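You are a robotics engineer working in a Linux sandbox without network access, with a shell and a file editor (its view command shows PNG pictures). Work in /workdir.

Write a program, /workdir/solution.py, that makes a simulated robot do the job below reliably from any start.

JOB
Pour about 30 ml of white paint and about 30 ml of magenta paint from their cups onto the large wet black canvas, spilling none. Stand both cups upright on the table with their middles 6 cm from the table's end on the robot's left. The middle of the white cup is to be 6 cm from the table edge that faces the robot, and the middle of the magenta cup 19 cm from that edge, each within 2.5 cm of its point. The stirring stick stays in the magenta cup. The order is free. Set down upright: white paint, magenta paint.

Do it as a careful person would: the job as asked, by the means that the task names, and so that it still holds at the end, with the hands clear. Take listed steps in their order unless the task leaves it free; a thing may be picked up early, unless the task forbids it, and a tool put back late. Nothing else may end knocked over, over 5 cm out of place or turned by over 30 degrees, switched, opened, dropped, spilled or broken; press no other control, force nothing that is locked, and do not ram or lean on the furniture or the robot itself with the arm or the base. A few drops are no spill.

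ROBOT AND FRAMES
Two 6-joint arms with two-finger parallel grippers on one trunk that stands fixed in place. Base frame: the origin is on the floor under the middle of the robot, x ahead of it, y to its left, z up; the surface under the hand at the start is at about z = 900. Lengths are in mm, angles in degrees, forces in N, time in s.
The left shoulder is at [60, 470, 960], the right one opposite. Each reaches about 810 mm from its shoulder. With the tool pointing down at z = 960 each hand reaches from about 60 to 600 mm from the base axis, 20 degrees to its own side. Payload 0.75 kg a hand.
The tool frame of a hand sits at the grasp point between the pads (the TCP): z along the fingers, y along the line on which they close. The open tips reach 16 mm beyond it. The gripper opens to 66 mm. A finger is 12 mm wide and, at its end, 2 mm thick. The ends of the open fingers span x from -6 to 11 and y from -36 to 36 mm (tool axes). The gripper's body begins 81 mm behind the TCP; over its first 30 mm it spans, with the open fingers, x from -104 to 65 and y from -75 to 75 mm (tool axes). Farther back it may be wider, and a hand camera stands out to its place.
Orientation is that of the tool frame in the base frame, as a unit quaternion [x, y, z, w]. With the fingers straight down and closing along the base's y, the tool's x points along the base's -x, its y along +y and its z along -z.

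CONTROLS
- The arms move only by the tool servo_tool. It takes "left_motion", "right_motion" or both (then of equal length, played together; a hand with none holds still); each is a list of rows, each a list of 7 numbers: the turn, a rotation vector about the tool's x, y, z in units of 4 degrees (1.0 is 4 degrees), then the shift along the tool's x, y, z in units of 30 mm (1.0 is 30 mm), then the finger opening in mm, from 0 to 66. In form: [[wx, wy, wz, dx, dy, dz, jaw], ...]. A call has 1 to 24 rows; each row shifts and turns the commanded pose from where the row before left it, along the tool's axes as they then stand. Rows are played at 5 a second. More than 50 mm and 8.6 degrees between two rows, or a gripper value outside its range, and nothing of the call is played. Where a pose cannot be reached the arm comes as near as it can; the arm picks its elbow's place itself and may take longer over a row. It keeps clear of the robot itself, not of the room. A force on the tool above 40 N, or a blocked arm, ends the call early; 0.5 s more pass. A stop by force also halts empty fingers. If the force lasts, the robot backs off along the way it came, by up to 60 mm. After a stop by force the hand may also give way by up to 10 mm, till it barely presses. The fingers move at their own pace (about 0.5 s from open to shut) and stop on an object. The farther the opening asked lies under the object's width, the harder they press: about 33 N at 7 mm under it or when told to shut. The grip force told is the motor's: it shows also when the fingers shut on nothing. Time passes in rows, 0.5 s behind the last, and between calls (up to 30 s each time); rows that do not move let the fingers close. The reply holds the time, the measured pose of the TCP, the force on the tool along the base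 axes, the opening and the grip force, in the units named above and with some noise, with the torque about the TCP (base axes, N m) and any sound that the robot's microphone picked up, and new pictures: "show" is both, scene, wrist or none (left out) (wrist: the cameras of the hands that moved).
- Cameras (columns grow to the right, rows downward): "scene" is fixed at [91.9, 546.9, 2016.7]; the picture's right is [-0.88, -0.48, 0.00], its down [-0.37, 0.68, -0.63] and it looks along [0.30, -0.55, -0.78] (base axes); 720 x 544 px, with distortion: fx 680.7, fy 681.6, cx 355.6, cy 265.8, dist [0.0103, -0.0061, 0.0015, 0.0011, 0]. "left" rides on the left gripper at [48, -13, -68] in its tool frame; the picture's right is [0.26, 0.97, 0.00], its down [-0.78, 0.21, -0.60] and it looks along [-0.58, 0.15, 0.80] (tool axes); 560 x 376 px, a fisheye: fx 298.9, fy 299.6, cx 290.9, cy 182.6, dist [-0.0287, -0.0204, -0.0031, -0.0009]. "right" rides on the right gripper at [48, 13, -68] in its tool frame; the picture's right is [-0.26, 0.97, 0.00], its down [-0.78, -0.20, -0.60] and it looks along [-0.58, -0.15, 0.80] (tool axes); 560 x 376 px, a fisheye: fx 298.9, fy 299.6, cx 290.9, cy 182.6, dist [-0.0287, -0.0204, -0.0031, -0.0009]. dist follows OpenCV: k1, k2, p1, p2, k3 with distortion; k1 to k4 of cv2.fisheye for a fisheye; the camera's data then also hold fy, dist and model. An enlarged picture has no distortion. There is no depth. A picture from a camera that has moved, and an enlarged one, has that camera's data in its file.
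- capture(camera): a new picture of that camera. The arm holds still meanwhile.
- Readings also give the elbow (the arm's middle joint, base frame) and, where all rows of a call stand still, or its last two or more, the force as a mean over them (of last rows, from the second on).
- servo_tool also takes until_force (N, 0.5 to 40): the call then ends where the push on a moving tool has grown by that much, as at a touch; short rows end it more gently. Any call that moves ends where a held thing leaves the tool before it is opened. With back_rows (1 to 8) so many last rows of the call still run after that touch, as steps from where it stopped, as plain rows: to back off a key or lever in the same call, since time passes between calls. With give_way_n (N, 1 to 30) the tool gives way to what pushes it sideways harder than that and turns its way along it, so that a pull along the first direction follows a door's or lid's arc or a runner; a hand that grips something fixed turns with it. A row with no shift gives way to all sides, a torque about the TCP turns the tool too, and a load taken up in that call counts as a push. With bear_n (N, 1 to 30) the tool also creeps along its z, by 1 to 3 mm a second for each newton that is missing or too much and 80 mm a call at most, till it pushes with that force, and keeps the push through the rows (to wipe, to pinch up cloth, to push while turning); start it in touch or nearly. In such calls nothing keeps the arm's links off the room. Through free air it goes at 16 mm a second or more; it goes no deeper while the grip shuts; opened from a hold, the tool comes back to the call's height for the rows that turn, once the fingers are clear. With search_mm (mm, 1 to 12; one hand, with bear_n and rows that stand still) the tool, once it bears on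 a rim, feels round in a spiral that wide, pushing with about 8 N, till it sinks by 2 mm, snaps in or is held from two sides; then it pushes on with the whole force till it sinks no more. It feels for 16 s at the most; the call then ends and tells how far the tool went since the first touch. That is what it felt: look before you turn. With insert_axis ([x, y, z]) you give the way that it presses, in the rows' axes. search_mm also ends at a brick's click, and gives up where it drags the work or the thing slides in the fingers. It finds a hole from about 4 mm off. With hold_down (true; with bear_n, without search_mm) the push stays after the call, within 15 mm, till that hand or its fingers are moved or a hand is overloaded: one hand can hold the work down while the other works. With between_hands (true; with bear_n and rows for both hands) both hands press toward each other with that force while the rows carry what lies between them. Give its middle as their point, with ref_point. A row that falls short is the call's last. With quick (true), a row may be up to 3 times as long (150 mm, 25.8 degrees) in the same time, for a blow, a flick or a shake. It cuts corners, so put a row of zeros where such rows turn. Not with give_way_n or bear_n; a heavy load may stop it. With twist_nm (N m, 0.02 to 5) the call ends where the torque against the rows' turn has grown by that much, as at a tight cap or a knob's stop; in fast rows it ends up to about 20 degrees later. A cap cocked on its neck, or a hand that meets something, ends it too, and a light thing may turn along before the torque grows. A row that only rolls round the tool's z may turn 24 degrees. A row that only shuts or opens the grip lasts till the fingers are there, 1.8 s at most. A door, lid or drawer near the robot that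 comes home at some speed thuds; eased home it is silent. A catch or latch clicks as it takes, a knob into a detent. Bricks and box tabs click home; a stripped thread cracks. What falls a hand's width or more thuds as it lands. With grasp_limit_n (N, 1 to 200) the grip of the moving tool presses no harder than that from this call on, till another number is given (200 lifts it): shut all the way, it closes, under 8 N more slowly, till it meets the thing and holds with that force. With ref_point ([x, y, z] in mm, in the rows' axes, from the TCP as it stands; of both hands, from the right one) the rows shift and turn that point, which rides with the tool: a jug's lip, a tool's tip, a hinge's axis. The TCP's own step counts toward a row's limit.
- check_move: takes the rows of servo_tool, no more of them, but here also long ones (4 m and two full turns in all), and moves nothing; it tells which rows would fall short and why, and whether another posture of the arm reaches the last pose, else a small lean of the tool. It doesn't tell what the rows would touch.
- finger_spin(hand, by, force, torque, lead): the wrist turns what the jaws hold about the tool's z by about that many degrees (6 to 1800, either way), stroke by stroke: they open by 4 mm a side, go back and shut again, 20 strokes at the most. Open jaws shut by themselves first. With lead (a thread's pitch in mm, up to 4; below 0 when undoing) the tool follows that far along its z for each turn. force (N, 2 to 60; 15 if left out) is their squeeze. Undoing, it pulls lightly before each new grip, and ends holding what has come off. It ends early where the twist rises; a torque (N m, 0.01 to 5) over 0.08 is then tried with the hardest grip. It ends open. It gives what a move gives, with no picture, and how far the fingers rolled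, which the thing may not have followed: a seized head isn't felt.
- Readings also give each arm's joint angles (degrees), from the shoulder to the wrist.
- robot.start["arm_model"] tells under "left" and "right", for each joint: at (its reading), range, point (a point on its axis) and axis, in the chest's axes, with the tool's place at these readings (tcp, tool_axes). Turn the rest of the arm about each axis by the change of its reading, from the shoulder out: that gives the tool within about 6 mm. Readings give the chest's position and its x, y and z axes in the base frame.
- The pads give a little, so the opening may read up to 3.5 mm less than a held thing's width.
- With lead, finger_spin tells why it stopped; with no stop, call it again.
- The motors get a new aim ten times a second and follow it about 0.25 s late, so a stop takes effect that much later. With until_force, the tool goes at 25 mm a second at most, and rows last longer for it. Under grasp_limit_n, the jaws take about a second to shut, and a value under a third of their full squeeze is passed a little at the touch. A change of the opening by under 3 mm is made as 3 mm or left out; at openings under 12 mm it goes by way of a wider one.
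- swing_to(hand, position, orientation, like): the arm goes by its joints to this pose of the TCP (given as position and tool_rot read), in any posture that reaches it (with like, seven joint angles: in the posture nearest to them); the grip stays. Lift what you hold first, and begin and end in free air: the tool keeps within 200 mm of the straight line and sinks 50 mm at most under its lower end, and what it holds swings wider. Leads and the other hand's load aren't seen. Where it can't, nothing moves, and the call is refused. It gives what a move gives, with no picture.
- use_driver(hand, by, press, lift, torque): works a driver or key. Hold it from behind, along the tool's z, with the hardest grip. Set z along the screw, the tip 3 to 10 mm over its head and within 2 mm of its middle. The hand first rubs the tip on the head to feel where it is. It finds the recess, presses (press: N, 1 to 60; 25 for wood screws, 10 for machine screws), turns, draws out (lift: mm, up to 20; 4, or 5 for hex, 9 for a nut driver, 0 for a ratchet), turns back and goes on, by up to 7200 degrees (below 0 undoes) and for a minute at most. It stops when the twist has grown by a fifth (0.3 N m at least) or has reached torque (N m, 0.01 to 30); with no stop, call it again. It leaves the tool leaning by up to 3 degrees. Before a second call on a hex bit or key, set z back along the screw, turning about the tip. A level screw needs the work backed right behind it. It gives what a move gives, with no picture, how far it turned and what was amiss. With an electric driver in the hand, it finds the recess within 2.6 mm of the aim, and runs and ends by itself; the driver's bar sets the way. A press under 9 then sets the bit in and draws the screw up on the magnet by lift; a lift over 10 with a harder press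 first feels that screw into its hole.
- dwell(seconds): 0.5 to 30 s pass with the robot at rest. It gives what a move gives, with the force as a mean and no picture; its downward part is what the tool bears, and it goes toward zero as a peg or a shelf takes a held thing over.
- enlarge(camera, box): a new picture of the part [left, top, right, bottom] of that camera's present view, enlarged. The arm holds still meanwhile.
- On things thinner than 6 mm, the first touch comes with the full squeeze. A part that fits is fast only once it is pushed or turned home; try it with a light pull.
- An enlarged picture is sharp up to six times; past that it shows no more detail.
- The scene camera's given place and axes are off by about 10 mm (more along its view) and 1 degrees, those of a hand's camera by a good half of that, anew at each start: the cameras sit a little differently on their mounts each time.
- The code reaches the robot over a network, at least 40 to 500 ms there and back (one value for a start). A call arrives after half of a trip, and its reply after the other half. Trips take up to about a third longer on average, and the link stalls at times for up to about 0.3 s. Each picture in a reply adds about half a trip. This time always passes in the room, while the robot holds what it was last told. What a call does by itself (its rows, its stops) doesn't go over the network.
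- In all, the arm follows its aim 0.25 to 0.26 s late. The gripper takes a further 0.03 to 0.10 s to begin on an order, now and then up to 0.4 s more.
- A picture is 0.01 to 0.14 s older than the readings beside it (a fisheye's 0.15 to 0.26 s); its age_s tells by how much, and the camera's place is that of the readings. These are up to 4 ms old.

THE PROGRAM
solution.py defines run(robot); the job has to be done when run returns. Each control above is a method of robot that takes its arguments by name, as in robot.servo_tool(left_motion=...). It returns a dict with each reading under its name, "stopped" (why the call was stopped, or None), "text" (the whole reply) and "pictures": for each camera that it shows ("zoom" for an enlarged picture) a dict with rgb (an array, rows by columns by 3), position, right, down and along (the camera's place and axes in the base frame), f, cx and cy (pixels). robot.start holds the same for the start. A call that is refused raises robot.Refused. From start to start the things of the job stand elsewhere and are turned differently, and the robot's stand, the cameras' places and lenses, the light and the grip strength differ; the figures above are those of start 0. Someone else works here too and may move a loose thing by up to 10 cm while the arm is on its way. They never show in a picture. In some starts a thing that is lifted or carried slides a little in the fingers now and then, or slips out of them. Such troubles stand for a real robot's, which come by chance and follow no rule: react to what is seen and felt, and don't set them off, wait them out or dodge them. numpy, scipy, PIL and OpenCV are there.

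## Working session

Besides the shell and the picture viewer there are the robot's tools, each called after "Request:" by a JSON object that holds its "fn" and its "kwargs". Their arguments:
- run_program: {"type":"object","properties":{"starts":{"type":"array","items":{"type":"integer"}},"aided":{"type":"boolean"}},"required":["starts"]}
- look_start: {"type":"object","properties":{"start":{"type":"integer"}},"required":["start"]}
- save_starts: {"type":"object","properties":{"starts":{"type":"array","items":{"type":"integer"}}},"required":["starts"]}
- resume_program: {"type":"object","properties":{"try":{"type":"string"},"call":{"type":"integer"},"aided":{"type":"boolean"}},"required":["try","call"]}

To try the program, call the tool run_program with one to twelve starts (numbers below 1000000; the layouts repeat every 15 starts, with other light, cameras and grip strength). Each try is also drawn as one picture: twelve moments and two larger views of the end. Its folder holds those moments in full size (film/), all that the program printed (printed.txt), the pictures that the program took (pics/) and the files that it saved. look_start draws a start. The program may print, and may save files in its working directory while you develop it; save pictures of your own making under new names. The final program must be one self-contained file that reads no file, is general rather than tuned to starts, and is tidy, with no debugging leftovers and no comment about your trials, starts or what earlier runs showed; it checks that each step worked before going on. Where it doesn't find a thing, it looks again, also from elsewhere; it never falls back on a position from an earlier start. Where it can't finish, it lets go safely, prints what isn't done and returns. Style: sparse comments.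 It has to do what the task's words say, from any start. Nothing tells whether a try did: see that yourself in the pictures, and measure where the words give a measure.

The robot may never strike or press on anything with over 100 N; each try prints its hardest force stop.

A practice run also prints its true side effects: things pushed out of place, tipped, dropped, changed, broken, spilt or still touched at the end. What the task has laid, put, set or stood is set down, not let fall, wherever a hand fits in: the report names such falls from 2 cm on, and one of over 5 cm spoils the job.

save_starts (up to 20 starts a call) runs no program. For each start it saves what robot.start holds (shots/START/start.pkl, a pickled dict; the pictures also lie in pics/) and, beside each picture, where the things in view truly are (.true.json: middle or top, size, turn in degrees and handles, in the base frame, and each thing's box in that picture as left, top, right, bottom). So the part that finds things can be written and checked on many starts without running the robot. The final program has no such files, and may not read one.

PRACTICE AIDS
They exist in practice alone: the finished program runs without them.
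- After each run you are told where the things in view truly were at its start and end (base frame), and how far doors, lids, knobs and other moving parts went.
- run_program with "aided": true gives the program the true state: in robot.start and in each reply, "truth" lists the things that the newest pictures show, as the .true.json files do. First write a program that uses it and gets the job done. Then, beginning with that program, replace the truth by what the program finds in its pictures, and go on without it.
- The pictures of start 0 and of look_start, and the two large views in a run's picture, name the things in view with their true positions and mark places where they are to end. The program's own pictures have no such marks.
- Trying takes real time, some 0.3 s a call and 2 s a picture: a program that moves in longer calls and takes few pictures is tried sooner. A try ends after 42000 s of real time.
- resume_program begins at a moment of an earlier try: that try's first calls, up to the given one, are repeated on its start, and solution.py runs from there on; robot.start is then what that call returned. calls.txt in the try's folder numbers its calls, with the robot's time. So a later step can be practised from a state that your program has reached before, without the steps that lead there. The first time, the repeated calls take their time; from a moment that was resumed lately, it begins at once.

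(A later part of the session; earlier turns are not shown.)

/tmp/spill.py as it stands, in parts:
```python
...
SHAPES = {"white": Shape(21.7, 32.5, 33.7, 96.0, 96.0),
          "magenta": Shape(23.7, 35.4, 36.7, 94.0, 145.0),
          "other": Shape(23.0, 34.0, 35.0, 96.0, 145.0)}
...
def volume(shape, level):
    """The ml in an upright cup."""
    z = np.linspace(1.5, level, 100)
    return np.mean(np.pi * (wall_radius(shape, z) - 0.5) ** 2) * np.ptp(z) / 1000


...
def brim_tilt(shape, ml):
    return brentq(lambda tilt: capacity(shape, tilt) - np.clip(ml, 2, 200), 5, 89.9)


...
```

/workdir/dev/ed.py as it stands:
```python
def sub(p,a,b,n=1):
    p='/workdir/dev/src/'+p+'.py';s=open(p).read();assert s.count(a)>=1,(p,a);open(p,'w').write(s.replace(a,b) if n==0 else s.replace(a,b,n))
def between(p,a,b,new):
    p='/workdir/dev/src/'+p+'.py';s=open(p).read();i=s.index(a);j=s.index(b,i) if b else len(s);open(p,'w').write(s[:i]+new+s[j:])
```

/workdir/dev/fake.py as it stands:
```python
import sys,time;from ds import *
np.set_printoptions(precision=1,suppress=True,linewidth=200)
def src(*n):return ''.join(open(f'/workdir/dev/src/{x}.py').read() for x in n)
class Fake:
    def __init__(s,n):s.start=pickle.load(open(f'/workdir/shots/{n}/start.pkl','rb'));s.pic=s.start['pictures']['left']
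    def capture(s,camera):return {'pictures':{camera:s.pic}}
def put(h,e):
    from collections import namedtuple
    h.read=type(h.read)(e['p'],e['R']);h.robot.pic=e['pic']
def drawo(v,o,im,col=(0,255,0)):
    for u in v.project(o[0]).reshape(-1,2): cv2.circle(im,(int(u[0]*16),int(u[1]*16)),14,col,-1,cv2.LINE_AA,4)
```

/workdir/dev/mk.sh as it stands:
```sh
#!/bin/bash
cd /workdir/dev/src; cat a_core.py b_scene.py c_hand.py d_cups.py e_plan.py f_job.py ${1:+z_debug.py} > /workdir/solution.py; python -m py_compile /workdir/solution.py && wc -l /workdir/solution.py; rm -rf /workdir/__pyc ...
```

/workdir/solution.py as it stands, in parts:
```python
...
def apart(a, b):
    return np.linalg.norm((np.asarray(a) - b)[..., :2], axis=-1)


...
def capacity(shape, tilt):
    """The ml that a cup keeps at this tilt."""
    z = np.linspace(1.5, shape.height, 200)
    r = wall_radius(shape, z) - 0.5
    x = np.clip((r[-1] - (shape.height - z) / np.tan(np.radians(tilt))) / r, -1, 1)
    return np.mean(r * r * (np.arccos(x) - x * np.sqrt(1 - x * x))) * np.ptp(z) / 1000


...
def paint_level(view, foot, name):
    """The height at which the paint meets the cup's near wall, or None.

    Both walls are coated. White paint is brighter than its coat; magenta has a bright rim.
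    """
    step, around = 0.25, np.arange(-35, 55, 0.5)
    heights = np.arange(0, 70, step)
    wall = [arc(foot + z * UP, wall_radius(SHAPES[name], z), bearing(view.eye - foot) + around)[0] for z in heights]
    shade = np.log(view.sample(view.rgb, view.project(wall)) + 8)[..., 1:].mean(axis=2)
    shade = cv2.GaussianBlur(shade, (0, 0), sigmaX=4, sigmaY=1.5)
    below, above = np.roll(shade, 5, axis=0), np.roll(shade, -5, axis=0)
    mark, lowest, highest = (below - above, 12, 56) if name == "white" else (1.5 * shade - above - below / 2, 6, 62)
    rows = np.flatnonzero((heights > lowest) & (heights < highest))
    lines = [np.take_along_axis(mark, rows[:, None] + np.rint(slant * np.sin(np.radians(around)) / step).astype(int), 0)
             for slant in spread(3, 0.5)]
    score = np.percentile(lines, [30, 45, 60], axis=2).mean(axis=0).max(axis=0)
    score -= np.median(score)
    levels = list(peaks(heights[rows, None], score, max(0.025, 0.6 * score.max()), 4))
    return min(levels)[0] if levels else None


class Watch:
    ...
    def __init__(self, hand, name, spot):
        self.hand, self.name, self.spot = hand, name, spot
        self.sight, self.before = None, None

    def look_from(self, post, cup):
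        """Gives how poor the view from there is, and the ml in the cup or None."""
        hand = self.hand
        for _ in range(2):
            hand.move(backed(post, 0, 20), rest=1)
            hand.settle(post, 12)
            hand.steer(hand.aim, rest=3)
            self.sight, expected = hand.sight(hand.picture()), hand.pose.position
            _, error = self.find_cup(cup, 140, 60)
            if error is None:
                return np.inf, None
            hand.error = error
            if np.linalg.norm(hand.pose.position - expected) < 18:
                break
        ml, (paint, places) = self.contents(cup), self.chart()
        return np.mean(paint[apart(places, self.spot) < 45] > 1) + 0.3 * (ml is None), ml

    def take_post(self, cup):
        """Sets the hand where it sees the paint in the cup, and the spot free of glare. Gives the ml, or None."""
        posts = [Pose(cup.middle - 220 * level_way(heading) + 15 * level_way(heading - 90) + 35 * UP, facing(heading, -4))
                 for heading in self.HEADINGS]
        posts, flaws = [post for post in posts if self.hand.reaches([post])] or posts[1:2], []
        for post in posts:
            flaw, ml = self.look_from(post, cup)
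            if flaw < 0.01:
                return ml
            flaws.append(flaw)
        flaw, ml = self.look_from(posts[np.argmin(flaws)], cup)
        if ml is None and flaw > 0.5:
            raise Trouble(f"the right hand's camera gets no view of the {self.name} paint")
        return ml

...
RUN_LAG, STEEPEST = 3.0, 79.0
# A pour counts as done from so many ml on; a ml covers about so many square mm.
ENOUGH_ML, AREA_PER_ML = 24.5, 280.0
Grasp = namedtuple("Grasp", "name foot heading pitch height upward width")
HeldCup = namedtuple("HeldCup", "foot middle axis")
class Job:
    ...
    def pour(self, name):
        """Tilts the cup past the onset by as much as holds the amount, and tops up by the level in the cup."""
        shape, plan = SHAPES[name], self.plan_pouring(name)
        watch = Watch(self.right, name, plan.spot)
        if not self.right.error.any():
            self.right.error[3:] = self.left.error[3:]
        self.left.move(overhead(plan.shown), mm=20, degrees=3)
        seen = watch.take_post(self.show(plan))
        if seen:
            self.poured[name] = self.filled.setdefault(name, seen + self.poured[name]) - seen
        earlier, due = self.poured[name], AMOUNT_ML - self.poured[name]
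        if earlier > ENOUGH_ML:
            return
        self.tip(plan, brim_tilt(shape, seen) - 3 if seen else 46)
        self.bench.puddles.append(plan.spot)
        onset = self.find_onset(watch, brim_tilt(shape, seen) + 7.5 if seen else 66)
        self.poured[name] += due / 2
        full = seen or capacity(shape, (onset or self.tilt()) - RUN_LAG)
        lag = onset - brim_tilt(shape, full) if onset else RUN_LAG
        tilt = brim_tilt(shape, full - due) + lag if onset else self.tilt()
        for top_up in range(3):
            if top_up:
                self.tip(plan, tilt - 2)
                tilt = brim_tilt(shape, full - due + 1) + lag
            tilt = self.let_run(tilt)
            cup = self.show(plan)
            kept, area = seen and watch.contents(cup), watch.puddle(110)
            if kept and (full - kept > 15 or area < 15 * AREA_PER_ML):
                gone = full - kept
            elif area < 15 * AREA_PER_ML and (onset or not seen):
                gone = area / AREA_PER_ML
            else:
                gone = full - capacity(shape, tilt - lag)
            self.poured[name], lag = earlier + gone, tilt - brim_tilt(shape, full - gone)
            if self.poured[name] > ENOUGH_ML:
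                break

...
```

```bash
cd /workdir/dev; cat src/c_hand.py src/d_cups.py
```

```text
# ---------------------------------------------------------------- hands

Pose = namedtuple("Pose", "position axes")
OPEN, WRIST = 66.0, 200.0
# How far the loaded hand may hang below its aim.
SAG = 42.0
# One open finger in tool axes: edges that its camera sees, and what it hides.
FINGER_EDGES = [((6.4, 33, 16), (-0.3, 33, 16), 8), ((-3, 33.3, 12.7), (-24.4, 38.9, -47.3), 25),
                ((7.9, 36.1, 14.4), (17.3, 55.2, -31.2), 25), ((9, 33.6, 10.4), (17.4, 38.2, -34.1), 14),
                ((3.9, 36.1, -13.3), (9.1, 38.6, -38.9), 10)]
FINGER_SHADE = np.array([(-1.8, 33, 16), (7.9, 33, 16), (7.6, 35.4, 16), (18.4, 57.4, -36.4), (30, 62, -45),
                         (30, 70, -70), (-60, 60, -70), (-40, 39, -62), (-25.6, 39.2, -50.6)])


def facing(heading, pitch):
    """Tool axes for fingers that point that way and close level, the camera on top."""
    return turn(UP, heading) @ turn([0, 1, 0], pitch) @ np.array([[0, 0, 1], [0, -1, 0], [1, 0, 0]])


def wrist_of(pose):
    return pose.position - WRIST * pose.axes[:, 2]


def backed(pose, back, up=0.0):
    return Pose(pose.position - back * pose.axes[:, 2] + up * UP, pose.axes)


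def tipped(pose, toward, degrees):
    return Pose(pose.position, turn(np.cross(UP, level_way(toward)), degrees) @ pose.axes)


def bent(pose, error):
    """A pose turned about its wrist and shifted: the way a hand truly lies off its readings."""
    axes = turn(error[:3]) @ pose.axes
    return Pose(wrist_of(pose) + error[3:6] + WRIST * axes[:, 2], axes)


class Hand:
    """An arm. Its moves take true poses; read and aim are in the motors' terms."""

    def __init__(self, robot, side):
        self.robot, self.side = robot, side
        self.model = robot.start["arm_model"][side]
        self.chest = np.array(robot.start["chest position"], float)
        self.shoulder, elbow, wrist = self.chest + np.array(self.model["point"])[[1, 3, 5]]
        self.span = np.linalg.norm(elbow - self.shoulder) + np.linalg.norm(wrist - elbow) - 6
        self.error, self.doubt = np.zeros(6), np.array([3.5, 3.5, 3.5, 20, 20, 7])
        self.jaw, self.snaps = OPEN, []
        self.take(robot.start)
        self.aim = self.read

    def take(self, reply):
        self.read = Pose(np.array(reply[self.side + "_position"], float),
                         Rotation.from_quat(reply[self.side + "_tool_rot"]).as_matrix())
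        self.width, self.joints = reply[self.side + "_width"], np.array(reply[self.side + "_joint angles"], float)

    @property
    def pose(self):
        return bent(self.read, self.error)

    def joints_for(self, pose, joints):
        """Joint angles near the given ones that reach a pose with room to spare, or None."""
        goal = bent(pose, -self.error)
        at, limits, points, axes = (np.array(self.model[k], float) for k in ("at", "range", "point", "axis"))
        spare = np.where(np.ptp(limits, axis=1) > 0, 6.0, 0.0)
        for _ in range(25):
            turns = Rotation.from_rotvec(axes * np.radians(joints - at)[:, None]).as_matrix()
            rotation, shift, hinges = np.eye(3), self.chest, []
            for point, axis, step in zip(points, axes, turns):
                hinges.append((rotation @ point + shift, rotation @ axis))
                rotation, shift = rotation @ step, shift + rotation @ (point - step @ point)
            tcp, (pivots, ways) = rotation @ self.model["tcp"] + shift, np.array(hinges).transpose(1, 0, 2)
            twist = turn_vector(goal.axes @ np.array(self.model["tool_axes"]) @ rotation.T)
            miss = np.r_[goal.position - tcp, WRIST * np.radians(twist)]
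            if np.linalg.norm(miss) < 1:
                return joints
            slope = np.c_[np.cross(ways, tcp - pivots), WRIST * ways]
            step = np.degrees(np.linalg.solve(slope @ slope.T + 100 * np.eye(len(joints)), slope @ miss))
            joints = np.clip(joints + step / max(1, np.abs(step).max() / 25), limits[:, 0] + spare, limits[:, 1] - spare)
        return None

    def overreach(self, pose):
        """How far a pose has to come in, at its height, for the elbow to stay bent."""
        wrist = wrist_of(pose)
        return apart(wrist, self.shoulder) - np.sqrt(max(self.span ** 2 - (wrist - self.shoulder)[2] ** 2, 0))

    def reaches(self, poses):
        joints = self.joints
        for pose in poses:
            if self.overreach(bent(backed(pose, 0, SAG), -self.error)) > 0:
                return False
            joints = self.joints_for(pose, joints)
            if joints is None or abs(joints[5]) < 14:
                return False
        return True

    def steer(self, goal, mm=30.0, degrees=6.0, rest=0, **options):
        """Takes the aim straight to a goal, by so much a row, and rests there for some rows."""
        inward = level_way(bearing(self.shoulder - wrist_of(goal)))
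        goal = Pose(goal.position + max(self.overreach(goal), 0) * inward, goal.axes)
        start, twist = self.aim, turn_vector(self.aim.axes.T @ goal.axes)
        way = goal.position - start.position
        n = int(max(1, np.ceil(np.linalg.norm(way) / mm), np.ceil(np.linalg.norm(twist) / degrees)))
        rows = [[*twist / n / 4, *way @ start.axes @ turn(twist, k / n) / n / 30, self.jaw] for k in range(n)]
        rows = np.array(rows + [[0] * 6 + [self.jaw]] * rest, float)
        for part in np.array_split(rows, -(-len(rows) // 24)):
            reply = self.robot.servo_tool(**{self.side + "_motion": part.tolist()}, **options)
            self.take(reply)
            if reply["stopped"]:
                self.aim = self.read
                # Friction in a stretched arm reads as a large force.
                self.span -= 12 * (self.overreach(self.read) > -40)
                raise Trouble(f"the {self.side} hand was stopped: {reply['stopped']}")
        # Where the arm falls short of a row, the robot goes on from where it got to.
        lag = self.read.position - goal.position
        fell_short = (apart(lag, 0) > 35 or not -SAG - 30 < lag[2] < 25
                      or np.linalg.norm(turn_vector(self.read.axes @ goal.axes.T)) > 10)
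        self.aim = self.read if fell_short else goal

    def move(self, pose, **how):
        self.steer(bent(pose, -self.error), **how)

    def nudge(self, pose, gain=1.0, **how):
        """Moves the aim by what separates the hand from a pose, which makes up for the joints' lag."""
        now = self.pose
        self.steer(Pose(self.aim.position + gain * (pose.position - now.position),
                        turn(turn_vector(pose.axes @ now.axes.T), gain) @ self.aim.axes), **how)

    def settle(self, pose, within):
        for _ in range(4):
            if np.linalg.norm(self.pose.position - pose.position) < within:
                break
            self.nudge(pose, 0.8, mm=12, degrees=3, rest=1)

    def grip(self, jaw, **options):
        self.jaw = jaw
        self.steer(self.aim, rest=7, **options)

    def camera_mount(self, picture):
        """How the camera sits off its given place, in tool axes, as its pictures of the open fingers show."""
        self.snaps = self.snaps[-11:] + [picture["rgb"]]
        view = View(dict(picture, rgb=np.mean(self.snaps, axis=0)))
        view = view.moved(self.read.axes.T, self.read.position, -self.read.position)
        fingers = joined(*(segment(np.multiply(a, [1, side, 1]), np.multiply(b, [1, side, 1]), n)
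                           for a, b, n in FINGER_EDGES for side in (1, -1)))
        shifts = lattice(spread(12, 1.5), spread(9, 1.5), spread(15, 1.5))
        shift = shifts[view.blurred(1.5).match(placed(fingers, np.eye(3), -shifts)).argmax()]
        return align(lambda p: [(view.moved(turn(p[:3]), view.eye, p[3:]), fingers, 0)],
                     [0, 0, 0, *shift], np.array([0.5, 0.5, 0.5, 5, 5, 5]), [8, 5, 3])

    def picture(self):
        return self.robot.capture(camera=self.side)["pictures"][self.side]

    def look(self):
        picture = self.picture()
        return self.sight(picture, self.camera_mount(picture))

    def sight(self, picture, mount=np.zeros(6)):
        """What the open hand sees in a picture, as a function of its error."""
        view, (tcp, axes) = View(picture), self.read
        view = view.moved(turn(axes @ mount[:3]), view.eye, axes @ mount[3:])
        for side in (1, -1):
            shade = segment(FINGER_SHADE, np.roll(FINGER_SHADE, -1, axis=0), 8)[0].reshape(-1, 3) * [1, side, 1]
            pixels = view.project(tcp + shade @ axes.T).astype(np.int32)
            cv2.fillPoly(view.usable, [pixels], 0)
            cv2.polylines(view.usable, [pixels], True, 0, 9)
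        wrist = wrist_of(self.read)
        return lambda error: view.moved(turn(error[:3]), wrist, error[3:6])


# ---------------------------------------------------------------- the table's end and the cups

def cup_outline(eye, feet, shape):
    """The sides, the near part of the foot and the rim of upright cups."""
    toward = bearing(eye - feet)[..., None]
    girth = shape.foot + (shape.top - shape.foot) * (eye - feet)[..., 2] / shape.height
    half = np.degrees(np.arccos(np.clip(girth / apart(eye, feet), -0.99, 0.99)))[..., None]
    sides = [segment(*(feet + level_way((toward + side * half)[..., 0]) * wall_radius(shape, z) + z * UP
                       for z in (5, shape.height - 8)), 22) for side in (1, -1)]
    return joined(*sides, arc(feet, shape.foot - 0.7, toward + half * np.linspace(-0.85, 0.85, 18)),
                  arc(feet + (shape.height - 1) * UP, shape.rim, toward + np.arange(0, 360, 10)))


def wall_radius(shape, z):
    return shape.foot + (shape.top - shape.foot) * z / shape.height


def table_tint(view, corner):
    """The colour of the table's end face, which is lit like the cups' walls."""
    uv = view.project(corner + lattice(np.arange(20, 400, 8), [0], [-12, -18, -24]))
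    return np.median(view.sample(view.rgb, uv)[view.sample(view.usable, uv) > 0.5], axis=0) + 2


def paint_in(view, foot, tint):
    """What a cup holds, by the colour of its wall; None where it is hidden."""
    front = bearing(view.eye - foot) + spread(50, 10)
    uv = view.project([arc(foot + z * UP, wall_radius(SHAPES["other"], z), front)[0] for z in range(6, 58, 4)])
    seen = view.sample(view.usable, uv) > 0.5
    if seen.mean() < 0.25:
        return None
    red, green, blue = ((view.sample(view.rgb, uv)[seen] + 2) / tint).T
    if np.percentile(red * blue / green ** 2, 60) > 1.55:
        return "magenta"
    return "white" if np.percentile(red / blue, 75) < 1.1 else "other"


def find_table_end(sight, corner):
    """The error of a hand whose camera looks at the table's end, where neither is well known."""
    eye = sight(np.zeros(6)).eye
    edges = [placed(edge, np.eye(3), corner) for edge in table_edges(eye, corner)]

    def search(errors, shifts, edge, blur):
        scores = [sight(error).blurred(blur).match(placed(edge, np.eye(3), -shifts), 1, 0.1) for error in errors]
        i, j = np.unravel_index(np.argmax(scores), np.shape(scores))
        return errors[i] + [0, 0, 0, *shifts[j]]

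    def fit(error, parts):
        return align(lambda e: [(sight(e), edge, 1) for edge in parts], error, np.array([4, 4, 4, 30, 30, 10]), [8, 5, 3])

    rolls = lattice([0], spread(10, 2), spread(5, 5), [0], [0], [0])
    error = fit(search(rolls, lattice([0], spread(110, 4), spread(30, 10)), edges[0], 2.0), edges[:1])
    error = fit(search([error], lattice(spread(130, 2), [0], [0]), edges[1], 3.0), edges)
    return error if min(sight(error).match(edge, 1, 0.06) for edge in edges) > 0.35 else None


def peaks(places, score, least, gap):
    """The places that score best, no two nearer than the gap."""
    score = score.copy()
    while score.max() > least:
        place = places[score.argmax()]
        score[np.linalg.norm(places - place, axis=1) < gap] = 0
        yield place


def spot_cups(view, corner, tint):
    """The cups along the table's end, by what they hold."""
    feet = corner + lattice(np.arange(24, 560, 4), -np.arange(16, 240, 4), [0])
    coarse = view.blurred(1.5)
    score = np.max([coarse.match(cup_outline(view.eye, feet, LOOKS[name])) for name in GOALS], axis=0)
    found = {}
    for foot in peaks(feet, score, 0.3, 62):
        found.setdefault(paint_in(view, foot, tint), foot)
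    found.pop(None, None)
    return found


def table_end(view, corner, cups):
    """The outlines of the cups and of the table's edges, each with its view and sign."""
    return ([(view, cup_outline(view.eye, foot, LOOKS[name]), 0) for name, foot in cups.items()]
            + [(view, placed(edge, np.eye(3), corner), 1) for edge in table_edges(view.eye, corner)])


def guess_errors(sight, error, corner, cups, name, tint):
    """Hand errors that lay the named cup's outline on a cup of its colour, and the rest on edges."""
    view, middle = sight(error), cups[name] + 50 * UP
    shifts, coarse = lattice(spread(39, 3), spread(39, 3), spread(27, 3)), view.blurred(2.0)
    outline = cup_outline(view.eye, cups[name], LOOKS[name])
    score = coarse.match(placed(outline, np.eye(3), -shifts), 0, 0.06, 0.6)
    fitting = (shift for shift in peaks(shifts, score, 0.7 * score.max(), 14)
               if paint_in(view, cups[name] - shift, tint) == name)
    parts, guesses = table_end(view, corner, cups), []
    for shift in itertools.islice(fitting, 5):
        for orbit in lattice(*[spread(5, 2.5)] * 3):
            seen = coarse.moved(shift=shift).moved(turn(orbit), middle)
            rotation = error[:3] + orbit
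            guesses.append((sum(seen.match(outline, sign, 0.06, 0.6) for _, outline, sign in parts), tuple(shift),
                            np.r_[rotation, seen.eye - sight(np.r_[rotation, 0, 0, 0]).eye]))
    best = {shift: guess for _, shift, guess in sorted(guesses, key=lambda g: -g[0])[::-1]}
    return list(best.values())[-3:]


def fit_cups(sight, guesses, error, doubt, corner, cups, play):
    """Refines a hand's error and the cups' places together. Gives them, and how well each cup shows."""

    def feet(p):
        return {name: at_height(xy, TABLE_Z) for name, xy in zip(cups, p[6:].reshape(-1, 2))}

    def model(p):
        return table_end(sight(p[:6]), corner, feet(p))

    def quality(p):
        return [view.match(outline, sign, 0.03, 0.6) for view, outline, sign in model(p)]

    places = np.ravel([foot[:2] for foot in cups.values()])
    scatter = np.r_[doubt, np.full(len(places), play)]
    best = max((align(model, np.r_[guess, places], scatter, [10, 7, 5, 3, 3], np.r_[error, places]) for guess in guesses),
               key=lambda p: sum(quality(p)))
    return best[:6], feet(best), dict(zip([*cups, "table"], quality(best)))
```

```bash
cd /workdir/dev; cat src/e_plan.py src/z_debug.py; cat hl.py; cat ed.py; ls /workdir /workdir/runs
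```

```text
# ---------------------------------------------------------------- room for the hand

# The open gripper as boxes in tool axes: fingers, rail, camera, bracket and wrist.
GRIPPER = np.concatenate([
    lattice(*(np.linspace(low, high, int((high - low) / 20) + 2) for low, high in box)) for box in (
        ((-6, 11), (-38, 38), (0, 16)), ((-15, 15), (-48, 48), (-22, -20)), ((-26, 20), (-60, 60), (-70, -45)),
        ((-20, 20), (-75, 75), (-98, -72)), ((41, 65), (-25, 0), (-93, -69)), ((-108, -20), (-22, 22), (-125, -96)),
        ((-42, 42), (-42, 42), (-240, -110)))])
GRASP_HEIGHT, GRASP_DEPTH, CARRY_Z = 46.0, 4.0, 1180.0
# How far from the cup's axis its paint lands: the way it is tipped, and the way the fingers point.
FALL = {"white": (68.0, 0.0), "magenta": (55.0, -10.0)}
# Where the paint lands, where the cup is shown upright, where it is tipped, and which way.
Pouring = namedtuple("Pouring", "spot shown pose toward")


def holding(foot, heading, pitch, height=GRASP_HEIGHT):
    return Pose(foot + height * UP + GRASP_DEPTH * level_way(heading), facing(heading, pitch))


def overhead(pose):
    return Pose(at_height(pose.position, CARRY_Z), pose.axes)


class Bench:
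    """What is known of the table, and where the left hand can work on it."""

    def __init__(self, hand, corner, canvas):
        self.hand, self.corner, self.canvas = hand, corner, canvas
        self.cups, self.puddles, self.tint = {}, [], None

    def goal(self, name):
        return self.corner + GOALS[name]

    def others(self, name):
        return {other: foot for other, foot in self.cups.items() if other != name}

    def room(self, poses, name):
        """The least gap between the gripper and all but the named cup."""
        points = np.concatenate([pose.position + GRIPPER @ pose.axes.T for pose in poses])
        x, y, z = (points - self.corner).T
        gaps = [(np.maximum(y, -x), z), (-self.canvas.margin(points), points[:, 2] - CANVAS_Z)]
        for other, foot in self.others(name).items():
            shape = SHAPES[other]
            gaps.append((apart(points, foot) - wall_radius(shape, z) - 1, z - shape.tall))
        return min(np.hypot(np.maximum(aside, 0), np.maximum(above, 0)).min() for aside, above in gaps)

    def entry(self, pose):
        """Where the line of the fingers leaves the table's end behind."""
        inside = self.corner[1] - pose.position[1]
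        return backed(pose, max(140.0, (inside + 50) / -pose.axes[1, 2]))

    def way_in(self, name, foot, pitches=(15, 20, 27, 35, 42)):
        """The best heading and pitch to take or leave a cup at this place, or None."""
        ways = []
        for heading, pitch in lattice(np.arange(-115, -39, 5), pitches):
            pose = holding(foot, heading, pitch)
            room = self.room([backed(pose, back) for back in range(0, 181, 20)]
                             + [backed(pose, 0, up) for up in range(30, 151, 30)], name)
            if room >= 7:
                ways.append((min(room, 20) - 0.15 * abs(heading + 72) - 0.8 * pitch, heading, pitch))
        for _, heading, pitch in sorted(ways, reverse=True):
            pose = holding(foot, heading, pitch)
            if self.hand.reaches([self.entry(pose), pose, backed(pose, 0, 170)]):
                return heading, pitch
        return None

    def place_for(self, name, pitch):
        """The free place nearest to a cup's goal, and the heading to leave it with."""
        feet = self.goal(name) + lattice(np.arange(-10, 241, 10), np.arange(-30, 21, 10), [0])
        for foot in feet[np.argsort(apart(feet, self.goal(name)))]:
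            if self.canvas.margin(foot) < -40 and all(apart(foot, cup) > 80 for cup in self.others(name).values()):
                way = self.way_in(name, foot, [pitch])
                if way:
                    return foot, way[0]
        return None

    def way_to_pour(self, name, spot, pitch):
        """How to bring the tipped cup's lip over a spot, or None."""
        radial = bearing(spot - self.hand.shoulder)
        for z, heading in lattice([1050, 1075, 1100], radial - np.array([20, 14, 8])):
            toward = heading - 70
            pose = holding(at_height(spot - FALL[name] @ level_way([toward, heading]), z), heading, pitch, 0)
            for back, up in ((65, 1100), (65, 1135), (30, 1100)):
                shown = Pose(at_height(pose.position - back * level_way(radial), up), facing(radial - 24, pitch))
                path = [shown] + [tipped(pose, toward, degrees) for degrees in (35, 55, 76)]
                if self.room([backed(step, 0, -14) for step in path], name) > 18 and self.hand.reaches(path):
                    return Pouring(at_height(spot, self.canvas.height(spot)), shown, pose, toward)
        return None

    def pool_margin(self, spots):
        """The way to the canvas's edge, less what paint creeps if a corner that overhangs the table dips."""
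        canvas = self.canvas
        corners = lattice([-1, 1], [-1, 1]) * CANVAS_SIZE / 2 @ canvas.axes[:, :2].T
        creeps = 28 * level_way(bearing(corners[(canvas.middle + corners)[:, 0] < self.corner[0] - 12]))
        return np.min([canvas.margin(spots + creep) for creep in [0, *creeps]], axis=0)

    def plan_pouring(self, name, pitch):
        """Where to pour: well inside the canvas, and leaving room for both puddles."""
        bearings, reach = lattice(np.arange(-100, 0, 0.75), self.hand.span + 145 - np.arange(0, 400, 5)).T
        spots = at_height(self.hand.shoulder, CANVAS_Z) + reach[:, None] * level_way(bearings)
        margins = self.pool_margin(spots)
        worth = np.minimum(margins, 125) + 0.1 * margins - 0.1 * np.maximum(reach - 680, 0)
        near = (margins > 70) & (margins < 160)
        spots, worth = spots[near], worth[near]
        others, worth_of_others = (np.array(self.puddles[-1:]), np.inf) if self.puddles else (spots[::3], worth[::3] - 12)
        merit = np.minimum(worth[:, None], worth_of_others) + 0.33 * np.minimum(apart(spots[:, None], others), 115)
        for spot in spots[np.argsort(-merit.max(axis=1, initial=0))]:
            plan = self.way_to_pour(name, spot, pitch)
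            if plan:
                return plan
        raise Trouble("no part of the canvas is within reach")




# ======== development only
import pickle, time
np.set_printoptions(precision=1, suppress=True, linewidth=200)
LOG = []
LEVELS = True
def _log(kind, **kw): LOG.append(dict(kind=kind, **kw))
def _wrap(cls, name, after=None, before=None):
    f = getattr(cls, name)
    def g(self, *a, **k):
        if before: before(self, *a, **k)
        r = f(self, *a, **k)
        if after: after(self, r, *a, **k)
        return r
    setattr(cls, name, g)
def _take(self, r, reply): self.reply = reply
_wrap(Hand, 'take', _take)
def _steer(self, r, goal, *a, **k):
    _log('steer', side=self.side, t=self.reply['clock'], read=tuple(self.read), aim=tuple(self.aim), true=tuple(self.pose), w=self.width, q=self.joints, F=self.reply[self.side + '_force'], g=self.reply[self.side + '_grasp_force'], over=self.overreach(goal), text=self.reply['text'])
    if self.aim is self.read: print('resync', self.side, self.reply['clock'])
_wrap(Hand, 'steer', _steer)
def _pic(self, r): _log('pic', side=self.side, pic=r, read=tuple(self.read), error=self.error.copy(), t=self.reply['clock'])
_wrap(Hand, 'picture', _pic)
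_fit = fit_cups
def fit_cups(sight, guesses, error, doubt, corner, cups, play):
    r = _fit(sight, guesses, error, doubt, corner, cups, play); _log('fit', error0=error, corner=corner, cups0=dict(cups), error=r[0], cups=r[1], shows=r[2])
    return r
def _puddle(self, r, radius):
    J = JOB[0]; _log('puddle', name=self.name, spot=self.spot, area=r, tilt=J.tilt(), t=J.left.reply['clock'], w=J.left.width)
_wrap(Watch, 'puddle', _puddle)
def _sight(self, r, picture, *a): self.raw = picture
_wrap(Hand, 'sight', _sight)
def _find(self, r, cup, half, search):
    _log('find', name=self.name, zoom=self.hand.raw, cup=tuple(cup), read=tuple(self.hand.read), error0=self.hand.error.copy(), error=r[1], half=half, t=JOB[0].left.reply['clock'])
_wrap(Watch, 'find_cup', _find)
def _contents(self, r, cup): _log('ml', name=self.name, ml=r); print('contents', self.name, r and round(r, 1))
_wrap(Watch, 'contents', _contents)
_wrap(Watch, 'look_from', lambda self, r, post, cup: print('post', round(bearing(post.axes[:, 2])), f'{r[0]:.3f}', self.hand.error))
_wrap(Job, 'let_run', lambda self, r, tilt: (_log('run', tilt=r), print(f'ran to {r:.1f} of {tilt:.1f}')))
def _level(job, name, foot, heading, tag):
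    left = job.left; pose = Pose(foot - 140 * level_way(heading) + 60 * UP, facing(heading, 0))
    left.move(pose, rest=1); left.settle(pose, 10)
    v = left.look()(left.error); u = v.project(foot + 48 * UP); h = 115
    z = job.robot.enlarge(camera='left', box=[int(u[0] - h), int(max(0, u[1] - h)), int(u[0] + h), int(max(0, u[1] - h) + 2 * h)])['pictures']['zoom']
    _log('level', name=name, tag=tag, zoom=z, foot=foot, eye=v.eye, axes=v.axes)
LAST = []
def _before_pick(self, name, heading, pitch):
    print('pick', name, heading, pitch); LAST[:] = [name]
    if LEVELS and self.poured[name] == 0: _level(self, name, self.bench.cups[name], -75, 0)
def _after_pick(self, r, name, *a): _log('held', name=name, grasp=tuple(self.grasp))
_wrap(Job, 'pick', _after_pick, _before_pick)
def _after_free(self, r):
    if LEVELS and r and LAST and self.poured[LAST[0]]: _level(self, LAST[0], self.bench.cups[LAST[0]], -75, 1)
    LAST[:] = []
_wrap(Job, 'free_hand', _after_free)
def _after_pour(self, r, name): print('poured', name, f'{self.poured[name]:.1f}', 'area', [e['area'] for e in LOG if e['kind'] == 'puddle'][-1:])
_wrap(Job, 'pour', _after_pour)
def _onset(self, r, watch, last): _log('onset', tilt=r); print('onset', r and round(r, 1), f'brim {last - 7.5:.1f}')
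_wrap(Job, 'find_onset', _onset)
def _spot(self, r, name, pitch): _log('spot', name=name, spot=r.spot, pose=tuple(r.pose), shown=tuple(r.shown), toward=r.toward, canvas=(self.canvas.middle.copy(), self.canvas.axes), corner=self.corner)
_wrap(Bench, 'plan_pouring', _spot)
JOB = []
_wrap(Job, '__init__', lambda self, r, robot: JOB.append(self))
_run = run
def run(robot):
    try: _run(robot)
    finally:
        _log('end', scene=robot.capture(camera='scene')['pictures']['scene'], t=JOB[0].left.reply['clock'])
        pickle.dump(LOG, open('log.pkl', 'wb'))
from rp import *
import lev
def unwrap(v,foot,sh,top=76):
    a=bearing(v.eye-foot)+np.linspace(-60,60,150);z=np.arange(top,0,-.2)
    P=np.array([arc(foot+zz*UP,wall_radius(sh,zz)-.3,a)[0] for zz in z]);return v.sample(v.rgb,v.project(P)),z
def tile(v,foot,name,text):
    im,z=unwrap(v,foot,SHAPES[name]);g=cv2.GaussianBlur(np.log(im+8),(0,0),1.5)
    im=np.clip(128+(g-cv2.GaussianBlur(g,(0,0),20))*700,0,255).astype(np.uint8).copy();l=paint_level(v,foot,name)
    for zz in range(10,76,10):cv2.putText(im,str(zz),(0,int((76-zz)*5)+4),0,.35,(0,0,0))
    if l:cv2.line(im,(135,int((76-l)*5)),(150,int((76-l)*5)),(0,255,0),1)
    cv2.putText(im,f'{text} {l}',(0,12),0,.4,(0,0,255));return im,l
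if __name__=='__main__':
  ims=[]
  for run in sorted(os.path.basename(p) for a in sys.argv[1:] for p in glob.glob(f'/workdir/runs/{a}*')):
    L=pickle.load(open(f'/workdir/runs/{run}/log.pkl','rb'));h=Hand(Fake(int(run.split('start')[1])%15),'right');T={};H={n:[] for n in GOALS}
    for i,e in enumerate(L):
        if e['kind']=='level':
            v,q=lev.fitzoom(e);im,l=tile(v,e['foot'],e['name'],f"{run[9:]} T{e['tag']}");ims.append(im);T[e['name'],e['tag']]=l
        if e['kind']=='find' and e['half']<140 and e['error'] is not None:
            h.read=Pose(*e['read']);im,l=tile(h.sight(e['zoom'])(e['error']),e['cup'][0],e['name'],f"{run[9:]} H{e['half']}");ims.append(im);H[e['name']].append(l)
    for n in GOALS:
        a,b=T.get((n,0)),T.get((n,1));print(run,n[0],'table',a,b,a and b and round(volume(SHAPES[n],a)-volume(SHAPES[n],b),1),'held',*H[n])
  grid(ims,13)
def sub(p,a,b,n=1):
    p='/workdir/dev/src/'+p+'.py';s=open(p).read();assert s.count(a)>=1,(p,a);open(p,'w').write(s.replace(a,b) if n==0 else s.replace(a,b,n))
def between(p,a,b,new):
    p='/workdir/dev/src/'+p+'.py';s=open(p).read();i=s.index(a);j=s.index(b,i) if b else len(s);open(p,'w').write(s[:i]+new+s[j:])
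/workdir:
dev
pics
runs
shots
solution.py
start0

/workdir/runs:
002_start0
003_start0
004_start0
005_start1
005_start10
005_start11
005_start12
005_start14
005_start2
005_start3
005_start4
005_start5
005_start7
005_start8
005_start9
006_start0
007_start0
008_start0
009_start1
009_start10
009_start2
009_start4
009_start7
009_start9
010_start0
011_start0
012_start0
013_start1
013_start2
013_start3
013_start4
013_start5
013_start7
014_start26
014_start34
015_start35
015_start46
015_start48
016_start11
```

```bash
cd /workdir/runs; for r in 014* 015* 016*; do echo "== $r"; grep -v '^$' $r/printed.txt | cut -c1-150 | head -50; done; cd ../dev; python hl.py 014 015 016
```

```text
== 014_start26
pick white -75.0 15.0
contents white None
contents white None
poured white 30.0
pick magenta -75.0 15.0
contents magenta None
contents magenta None
poured magenta 30.0
== 014_start34
pick white -70.0 15.0
contents white None
contents white None
poured white 30.0
pick magenta -70.0 15.0
contents magenta None
contents magenta None
poured magenta 30.0
== 015_start35
pick white -65.0 15.0
contents white 78.0
post 88 0.062 [-5.1  1.2  0.4  1.4 14.  -7. ]
contents white 79.8
post 66 0.005 [-6.   3.2  0.7 -1.1  8.8  7.4]
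onset 59.9 brim 59.5
ran to 67.0 of 66.9
contents white 52.7
poured white 27.1 area [np.float64(9264.0625)]
pick magenta -75.0 15.0
contents magenta 114.6
post 88 0.000 [-5.5  2.3  0.4 -0.5 10.6 -3.2]
onset 54.2 brim 51.6
ran to 61.0 of 61.2
contents magenta 86.6
poured magenta 28.0 area [np.float64(8931.25)]
== 015_start46
pick white -70.0 15.0
contents white 69.0
post 88 0.000 [-1.2  2.3  0.  -7.8  9.8  1.3]
onset 65.3 brim 62.1
ran to 72.8 of 72.4
contents white None
poured white 31.5 area [np.float64(9087.5)]
pick magenta -70.0 15.0
contents magenta 100.7
post 88 0.000 [-1.8  2.6 -0.2 -7.3 12.7  4.3]
onset 56.5 brim 55.1
ran to 62.7 of 63.0
contents magenta 78.8
ran to 64.2 of 64.2
contents magenta 74.2
poured magenta 26.5 area [np.float64(9765.625)]
== 015_start48
pick white -50.0 15.0
contents white 86.5
post 88 0.000 [  3.7  -0.8  -0.5 -14.7  -0.7 -15.5]
onset 63.5 brim 57.8
ran to 70.6 of 70.7
contents white 53.9
poured white 32.6 area [np.float64(9087.5)]
pick magenta -70.0 15.0
contents magenta 99.6
post 88 0.000 [  4.6  -1.1  -0.2 -15.6   0.1 -21.8]
onset 60.1 brim 55.3
ran to 66.7 of 66.6
contents magenta 74.1
poured magenta 25.5 area [np.float64(8575.0)]
== 016_start11
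pick white -75.0 15.0
contents white 89.3
post 88 0.951 [  0.3   1.9  -1.   23.2 -30.2   6.4]
contents white 89.3
post 88 0.946 [  0.5   2.   -1.   23.2 -30.7   7. ]
onset 61.7 brim 57.1
ran to 68.9 of 69.0
contents white None
ran to 74.9 of 74.9
contents white None
ran to 79.3 of 79.8
contents white None
poured white 9.7 area [np.float64(2721.875)]
pick white -70.0 15.0
contents white None
post 88 1.300 [  2.2  -0.1  -1.   23.4 -29.   -8. ]
contents white 102.1
post 88 1.000 [ 1.4 -0.2 -1.  23.  -8.3 -8.3]
onset None brim 53.3
ran to 61.2 of 61.3
contents white 101.3
ran to 71.9 of 71.7
contents white None
poured white 29.5 area [np.float64(346.875)]
pick magenta -70.0 15.0
contents magenta 125.9
post 88 0.000 [  2.1   2.1  -1.3  24.  -35.6  -2.8]
onset 50.2 brim 48.5
injecting at 53.59703843356907
the left hand was stopped: stopped in row 2 (left hand): the force on the tool changed by as much as was asked; the commanded pose now lies on the row
pick magenta -75.0 15.0
contents magenta 114.5
post 88 0.512 [  2.1   1.2  -1.2  23.8 -32.3  -5. ]
contents magenta 114.5
post 88 0.517 [  2.3   1.1  -1.2  23.8 -32.6  -4.6]
onset 57.3 brim 51.6
ran to 61.6 of 61.8
contents magenta 89.0
poured magenta 36.9 area [np.float64(6823.4375)]
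014_start26 w table 48.75 34.25 30.5 held
014_start26 m table 54.5 None None held
014_start34 w table 38.25 24.75 26.0 held
014_start34 m table None 7.5 None held
015_start35 w table 45.75 29.0 34.0 held 45.25 46.0 33.0
015_start35 m table 52.75 43.25 25.4 held 52.75 42.75
015_start46 w table 42.25 26.0 32.0 held 41.0 None None
015_start46 m table 49.0 38.5 27.1 held 48.5 39.25 37.5
015_start48 w table 49.75 35.0 31.3 held 49.0 33.5
015_start48 m table 50.5 39.75 28.1 held 47.75 37.25
016_start11 w table 50.0 20.25 59.2 held 50.0 50.0 None None None None None None None None 55.75 55.75 None None
016_start11 m table 57.5 45.0 34.4 held 57.0 53.0 53.0 43.5
```

```bash
cd /workdir/dev; ./mk.sh d; cat rp.py | head -30; cat > t_lag.py <<'E'
from rp import *
D=[('35','white',45.75,29,59.9,67.0),('46','white',42.25,26,65.3,72.8),('48','white',49.75,35,63.5,70.6),('11','white',50,20.25,61.7,79.3),
('35','magenta',52.75,43.25,54.2,61.0),('46','magenta',49,39.9,56.5,62.7),('46b','magenta',49,38.5,56.5,64.2),('48','magenta',50.5,39.75,60.1,66.7),('11a','magenta',57.5,53.3,50.2,53.6),('11','magenta',57.5,45,50.2,61.6)]
for s,n,a,b,on,t in D:
    sh=SHAPES[n];A,B=volume(sh,a),volume(sh,b)
    print(s,n,f'V {A:.1f} {B:.1f} gone {A-B:.1f} lag onset {on-brim_tilt(sh,A):.1f} lag end {t-brim_tilt(sh,B):.1f}  span {t-on:.1f} ml/deg {(A-B)/(t-on):.2f}')
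E
python t_lag.py
```

```text
1202 /workdir/solution.py
import os
from fake import *
exec(src('a_core','b_scene','c_hand','d_cups','e_plan','f_job'))
def corner_of(n):
    tb=truth(n%15)['island top']['centre'];return np.array([tb[0]-591,tb[1]+729,900.])
def looks(run):
    "yields (index, sight, read, fit entry, picture entry) for each fitted left look"
    n=int(run.split('start')[1]);L=pickle.load(open(f'/workdir/runs/{run}/log.pkl','rb'));r=Fake(n%15);h=Hand(r,'left');out=[]
    for i,e in enumerate(L):
        if e['kind']=='pic' and e['side']=='left':
            h.read=Pose(*e['read']);r.pic=e['pic'];sight=h.look()
            if L[i+1]['kind']=='fit':out.append((i,sight,h.read,L[i+1],e))
    return L,out
def overlay(v,c,cups,text=''):
    im=np.clip(v.colour*200,0,255).astype(np.uint8)
    for n,f in cups.items():drawo(v,cup_outline(v.eye,f,LOOKS[n]),im,{'white':(0,255,0),'magenta':(0,255,255),'other':(0,0,255)}[n])
    for o in table_edges(v.eye,c):drawo(v,placed(o,np.eye(3),c),im)
    cv2.putText(im,text,(5,290),0,.5,(255,255,0));return im[:300]
if __name__=='__main__':
    ims=[]
    for run,sel in (('013_start4',[0,1]),('013_start5',[3,4,5,6,7,8,9])):
        L,o=looks(run)
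        for k in sel:
            i,sight,read,f,e=o[k];ims.append(overlay(sight(f['error']),f['corner'],f['cups'],f"{run} t{e['t']:.0f} "+' '.join(f"{n[0]}{q:.2f}" for n,q in f['shows'].items())))
    grid(ims,3)
    T=truth(0)
    for n in T:
        if 'cup' in n:print(n,T[n]['size'],T[n]['centre'])
35 white V 79.4 45.4 gone 34.0 lag onset 0.3 lag end -0.6  span 7.1 ml/deg 4.79
46 white V 71.9 39.9 gone 32.0 lag onset 3.9 lag end 3.8  span 7.5 ml/deg 4.27
48 white V 88.3 57.0 gone 31.3 lag onset 6.2 lag end 5.7  span 7.1 ml/deg 4.40
11 white V 88.9 29.6 gone 59.2 lag onset 4.5 lag end 7.6  span 17.6 ml/deg 3.36
35 magenta V 114.3 88.9 gone 25.4 lag onset 2.5 lag end 3.3  span 6.8 ml/deg 3.74
46 magenta V 104.0 80.4 gone 23.6 lag onset 2.2 lag end 3.2  span 6.2 ml/deg 3.81
46b magenta V 104.0 76.9 gone 27.1 lag onset 2.2 lag end 4.0  span 7.7 ml/deg 3.52
48 magenta V 108.1 80.0 gone 28.1 lag onset 6.8 lag end 7.1  span 6.6 ml/deg 4.25
11a magenta V 127.8 115.8 gone 12.0 lag onset 2.2 lag end 2.3  span 3.4 ml/deg 3.52
11 magenta V 127.8 93.4 gone 34.4 lag onset 2.2 lag end 4.9  span 11.4 ml/deg 3.02
```

```bash
cd /workdir/dev; cp -r src src_v3; python - <<'E'
from ed import *
sub('f_job','''    return min(levels)[0] if levels else None
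''','''    return min(levels)[0] if levels and min(levels)[0] < highest - 2 else None
''')
sub('f_job','''    Both walls are coated. White paint is brighter than its coat; magenta has a bright rim.
''','''    Both walls are coated to above the paint. White paint is brighter than its coat; magenta has a bright rim.
''')
sub('f_job','''        self.sight, self.before = None, None
''','''        self.sight, self.before, self.clear = None, None, False
''')
sub('f_job','''        return np.mean(paint[apart(places, self.spot) < 45] > 1) + 0.3 * (ml is None), ml
''','''        hidden = np.mean(paint[apart(places, self.spot) < 45] > 1)
        self.clear = hidden < 0.2
        return hidden + 0.3 * (ml is None), ml
''')
sub('f_job','''        hand = self.hand
        for _ in range(2):
''','''        hand, self.clear = self.hand, False
        for _ in range(2):
''')
sub('f_job','''        flaw, ml = self.look_from(posts[np.argmin(flaws)], cup)
        if ml is None and flaw > 0.5:
''','''        _, ml = self.look_from(posts[np.argmin(flaws)], cup)
        if ml is None and not self.clear:
''')
sub('f_job','''# A pour counts as done from so many ml on; a ml covers about so many square mm.
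ENOUGH_ML, AREA_PER_ML = 24.5, 280.0
''','''# The degrees by which that lag grows in a pour, and the square mm that a ml covers.
DRAG, AREA_PER_ML = {"white": -0.3, "magenta": 0.9}, {"white": 280.0, "magenta": 335.0}
ENOUGH_ML = 25.0
''')
sub('f_job','''        """Tilts the cup past the onset by as much as holds the amount, and tops up by the level in the cup."""''','''        """Tilts the cup past the onset by as much as holds the amount, and tops up if too little has gone."""''')
sub('f_job','''        lag = onset - brim_tilt(shape, full) if onset else RUN_LAG
''','''        lag = onset - brim_tilt(shape, full) + DRAG[name] if onset else RUN_LAG
''')
between('f_job','''            if kept and (full - kept > 15''','''            self.poured[name], lag''','''            signs = [full - kept] if kept and kept < full + 4 else []
            if watch.clear:
                signs.append(area / AREA_PER_ML[name])
            if onset or not signs:
                signs.append(full - capacity(shape, tilt - lag))
            gone = np.median(signs)
''')
E
./mk.sh d; grep -n "SPILL\|inject" /workdir/solution.py; sed -n '/def pour(self/,/def put/p' /workdir/solution.py; python t_plan.py 2>&1 | tail -18
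```

```text
1205 /workdir/solution.py
    def pour(self, name):
        """Tilts the cup past the onset by as much as holds the amount, and tops up if too little has gone."""
        shape, plan = SHAPES[name], self.plan_pouring(name)
        watch = Watch(self.right, name, plan.spot)
        if not self.right.error.any():
            self.right.error[3:] = self.left.error[3:]
        self.left.move(overhead(plan.shown), mm=20, degrees=3)
        seen = watch.take_post(self.show(plan))
        if seen:
            self.poured[name] = self.filled.setdefault(name, seen + self.poured[name]) - seen
        earlier, due = self.poured[name], AMOUNT_ML - self.poured[name]
        if earlier > ENOUGH_ML:
            return
        self.tip(plan, brim_tilt(shape, seen) - 3 if seen else 46)
        self.bench.puddles.append(plan.spot)
        onset = self.find_onset(watch, brim_tilt(shape, seen) + 7.5 if seen else 66)
        self.poured[name] += due / 2
        full = seen or capacity(shape, (onset or self.tilt()) - RUN_LAG)
        lag = onset - brim_tilt(shape, full) + DRAG[name] if onset else RUN_LAG
        tilt = brim_tilt(shape, full - due) + lag if onset else self.tilt()
        for top_up in range(3):
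            if top_up:
                self.tip(plan, tilt - 2)
                tilt = brim_tilt(shape, full - due + 1) + lag
            tilt = self.let_run(tilt)
            cup = self.show(plan)
            kept, area = seen and watch.contents(cup), watch.puddle(110)
            signs = [full - kept] if kept and kept < full + 4 else []
            if watch.clear:
                signs.append(area / AREA_PER_ML[name])
            if onset or not signs:
                signs.append(full - capacity(shape, tilt - lag))
            gone = np.median(signs)
            self.poured[name], lag = earlier + gone, tilt - brim_tilt(shape, full - gone)
            if self.poured[name] > ENOUGH_ML:
                break

    def put(self, back_home):
0 yyyyy w -70 [ 520. -103.] m116/116 r735 h-65 z1050 sh30,1100 ov10,-6 room14 yyNy put0 | m -70 [584. -31.] m126/126 r725 h-58 z1050 sh65,1100 ov-27,-43 room66 yyNy put0 | sep 96 0.8s
1 yyyyy w -70 [ 414. -168.] m114/114 r730 h-81 z1050 sh65,1100 ov-22,-38 room49 yyyy put0 | m -70 [ 502. -111.] m126/126 r730 h-67 z1050 sh65,1100 ov-22,-38 room73 yyyy put0 | sep 105 1.2s
2 yyyyy w -70 [ 492. -131.] m108/108 r740 h-68 z1050 sh65,1100 ov-19,-35 room27 yyyy put0 | m -70 [ 422. -164.] m124/124 r730 h-74 z1050 sh65,1100 ov-22,-38 room70 yyyy put0 | sep 78 0.9s
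3 yyyyy w -50 [ 452. -157.] m123/106 r740 h-72 z1050 sh65,1100 ov-19,-35 room33 yyyy put0 | m -70 [ 397. -177.] m138/121 r730 h-76 z1050 sh65,1100 ov-22,-38 room58 yyyy put0 | sep 59 1.1s
4 yyyyy w -70 [ 393. -191.] m147/124 r740 h-77 z1050 sh65,1100 ov-19,-35 room41 yyyy put0 | m -70 [450. -87.] m152/152 r680 h-75 z1050 sh65,1100 ov-65,-82 room48 yyyy put0 | sep 118 0.6s
5 yyyNy w -50 [ 399. -182.] m134/112 r735 h-76 z1050 sh65,1100 ov-24,-40 room52 yyyy put0 | m -70 [ 447. -149.] m144/127 r730 h-72 z1050 sh65,1100 ov-22,-38 room63 yyyy put0 | sep 58 1.2s
6 yyyyy w -85 [ 523. -107.] m121/121 r740 h-65 z1050 sh30,1100 ov15,-2 room15 yyNy put0 | m -70 [ 422. -163.] m149/126 r730 h-74 z1050 sh65,1100 ov-22,-38 room41 yyyy put0 | sep 116 0.5s
7 yyyyy w -70 [ 408. -177.] m144/122 r735 h-76 z1050 sh65,1100 ov-24,-40 room41 yyyy put0 | m -70 [464. -77.] m158/141 r680 h-74 z1050 sh65,1100 ov-65,-82 room49 yyyy put0 | sep 116 1.1s
8 yyyyy w -70 [560. -76.] m119/119 r740 h-62 z1050 sh30,1100 ov15,-1 room18 yyNy put0 | m -70 [ 448. -100.] m126/126 r690 h-76 z1050 sh65,1100 ov-56,-72 room73 yyyy put0 | sep 114 0.4s
9 yyyNy w -70 [577. -52.] m148/131 r735 h-59 z1050 sh65,1100 ov-24,-40 room19 yyNy put0 | m -70 [464. -77.] m166/147 r680 h-74 z1050 sh65,1100 ov-65,-82 room45 yyyy put0 | sep 116 0.5s
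10 yyyyy w -80 [ 476. -141.] m120/120 r740 h-70 z1050 sh65,1100 ov-19,-35 room34 yyyy put0 | m -70 [526. -39.] m128/128 r690 h-68 z1050 sh65,1100 ov-56,-72 room65 yyNy put0 | sep 114 0.6s
11 yyyyy w -75 [511. -91.] m112/112 r720 h-59 z1050 sh65,1135 ov-45,-45 room18 yyNy put0 | m -70 [517. -99.] m118/118 r730 h-65 z1050 sh65,1100 ov-22,-38 room79 yyyy put0 | sep 10 1.3s
12 yyyyy w -70 [ 466. -143.] m144/121 r735 h-70 z1050 sh65,1100 ov-24,-40 room41 yyyy put0 | m -70 [513. -37.] m128/128 r680 h-68 z1050 sh65,1100 ov-65,-82 room18 yyNy put0 | sep 116 0.6s
13 yyyyy w -90 [ 515. -113.] m110/110 r740 h-66 z1050 sh65,1100 ov-19,-35 room16 yyNy put0 | m -70 [ 471. -133.] m123/123 r730 h-70 z1050 sh65,1100 ov-22,-38 room78 yyyy put0 | sep 49 0.9s
14 yyyyy w -55 [ 424. -168.] m114/114 r735 h-74 z1050 sh65,1100 ov-24,-40 room50 yyyy put0 | m -70 [ 463. -139.] m123/123 r730 h-70 z1050 sh65,1100 ov-22,-38 room59 yyyy put0 | sep 48 1.2s
```

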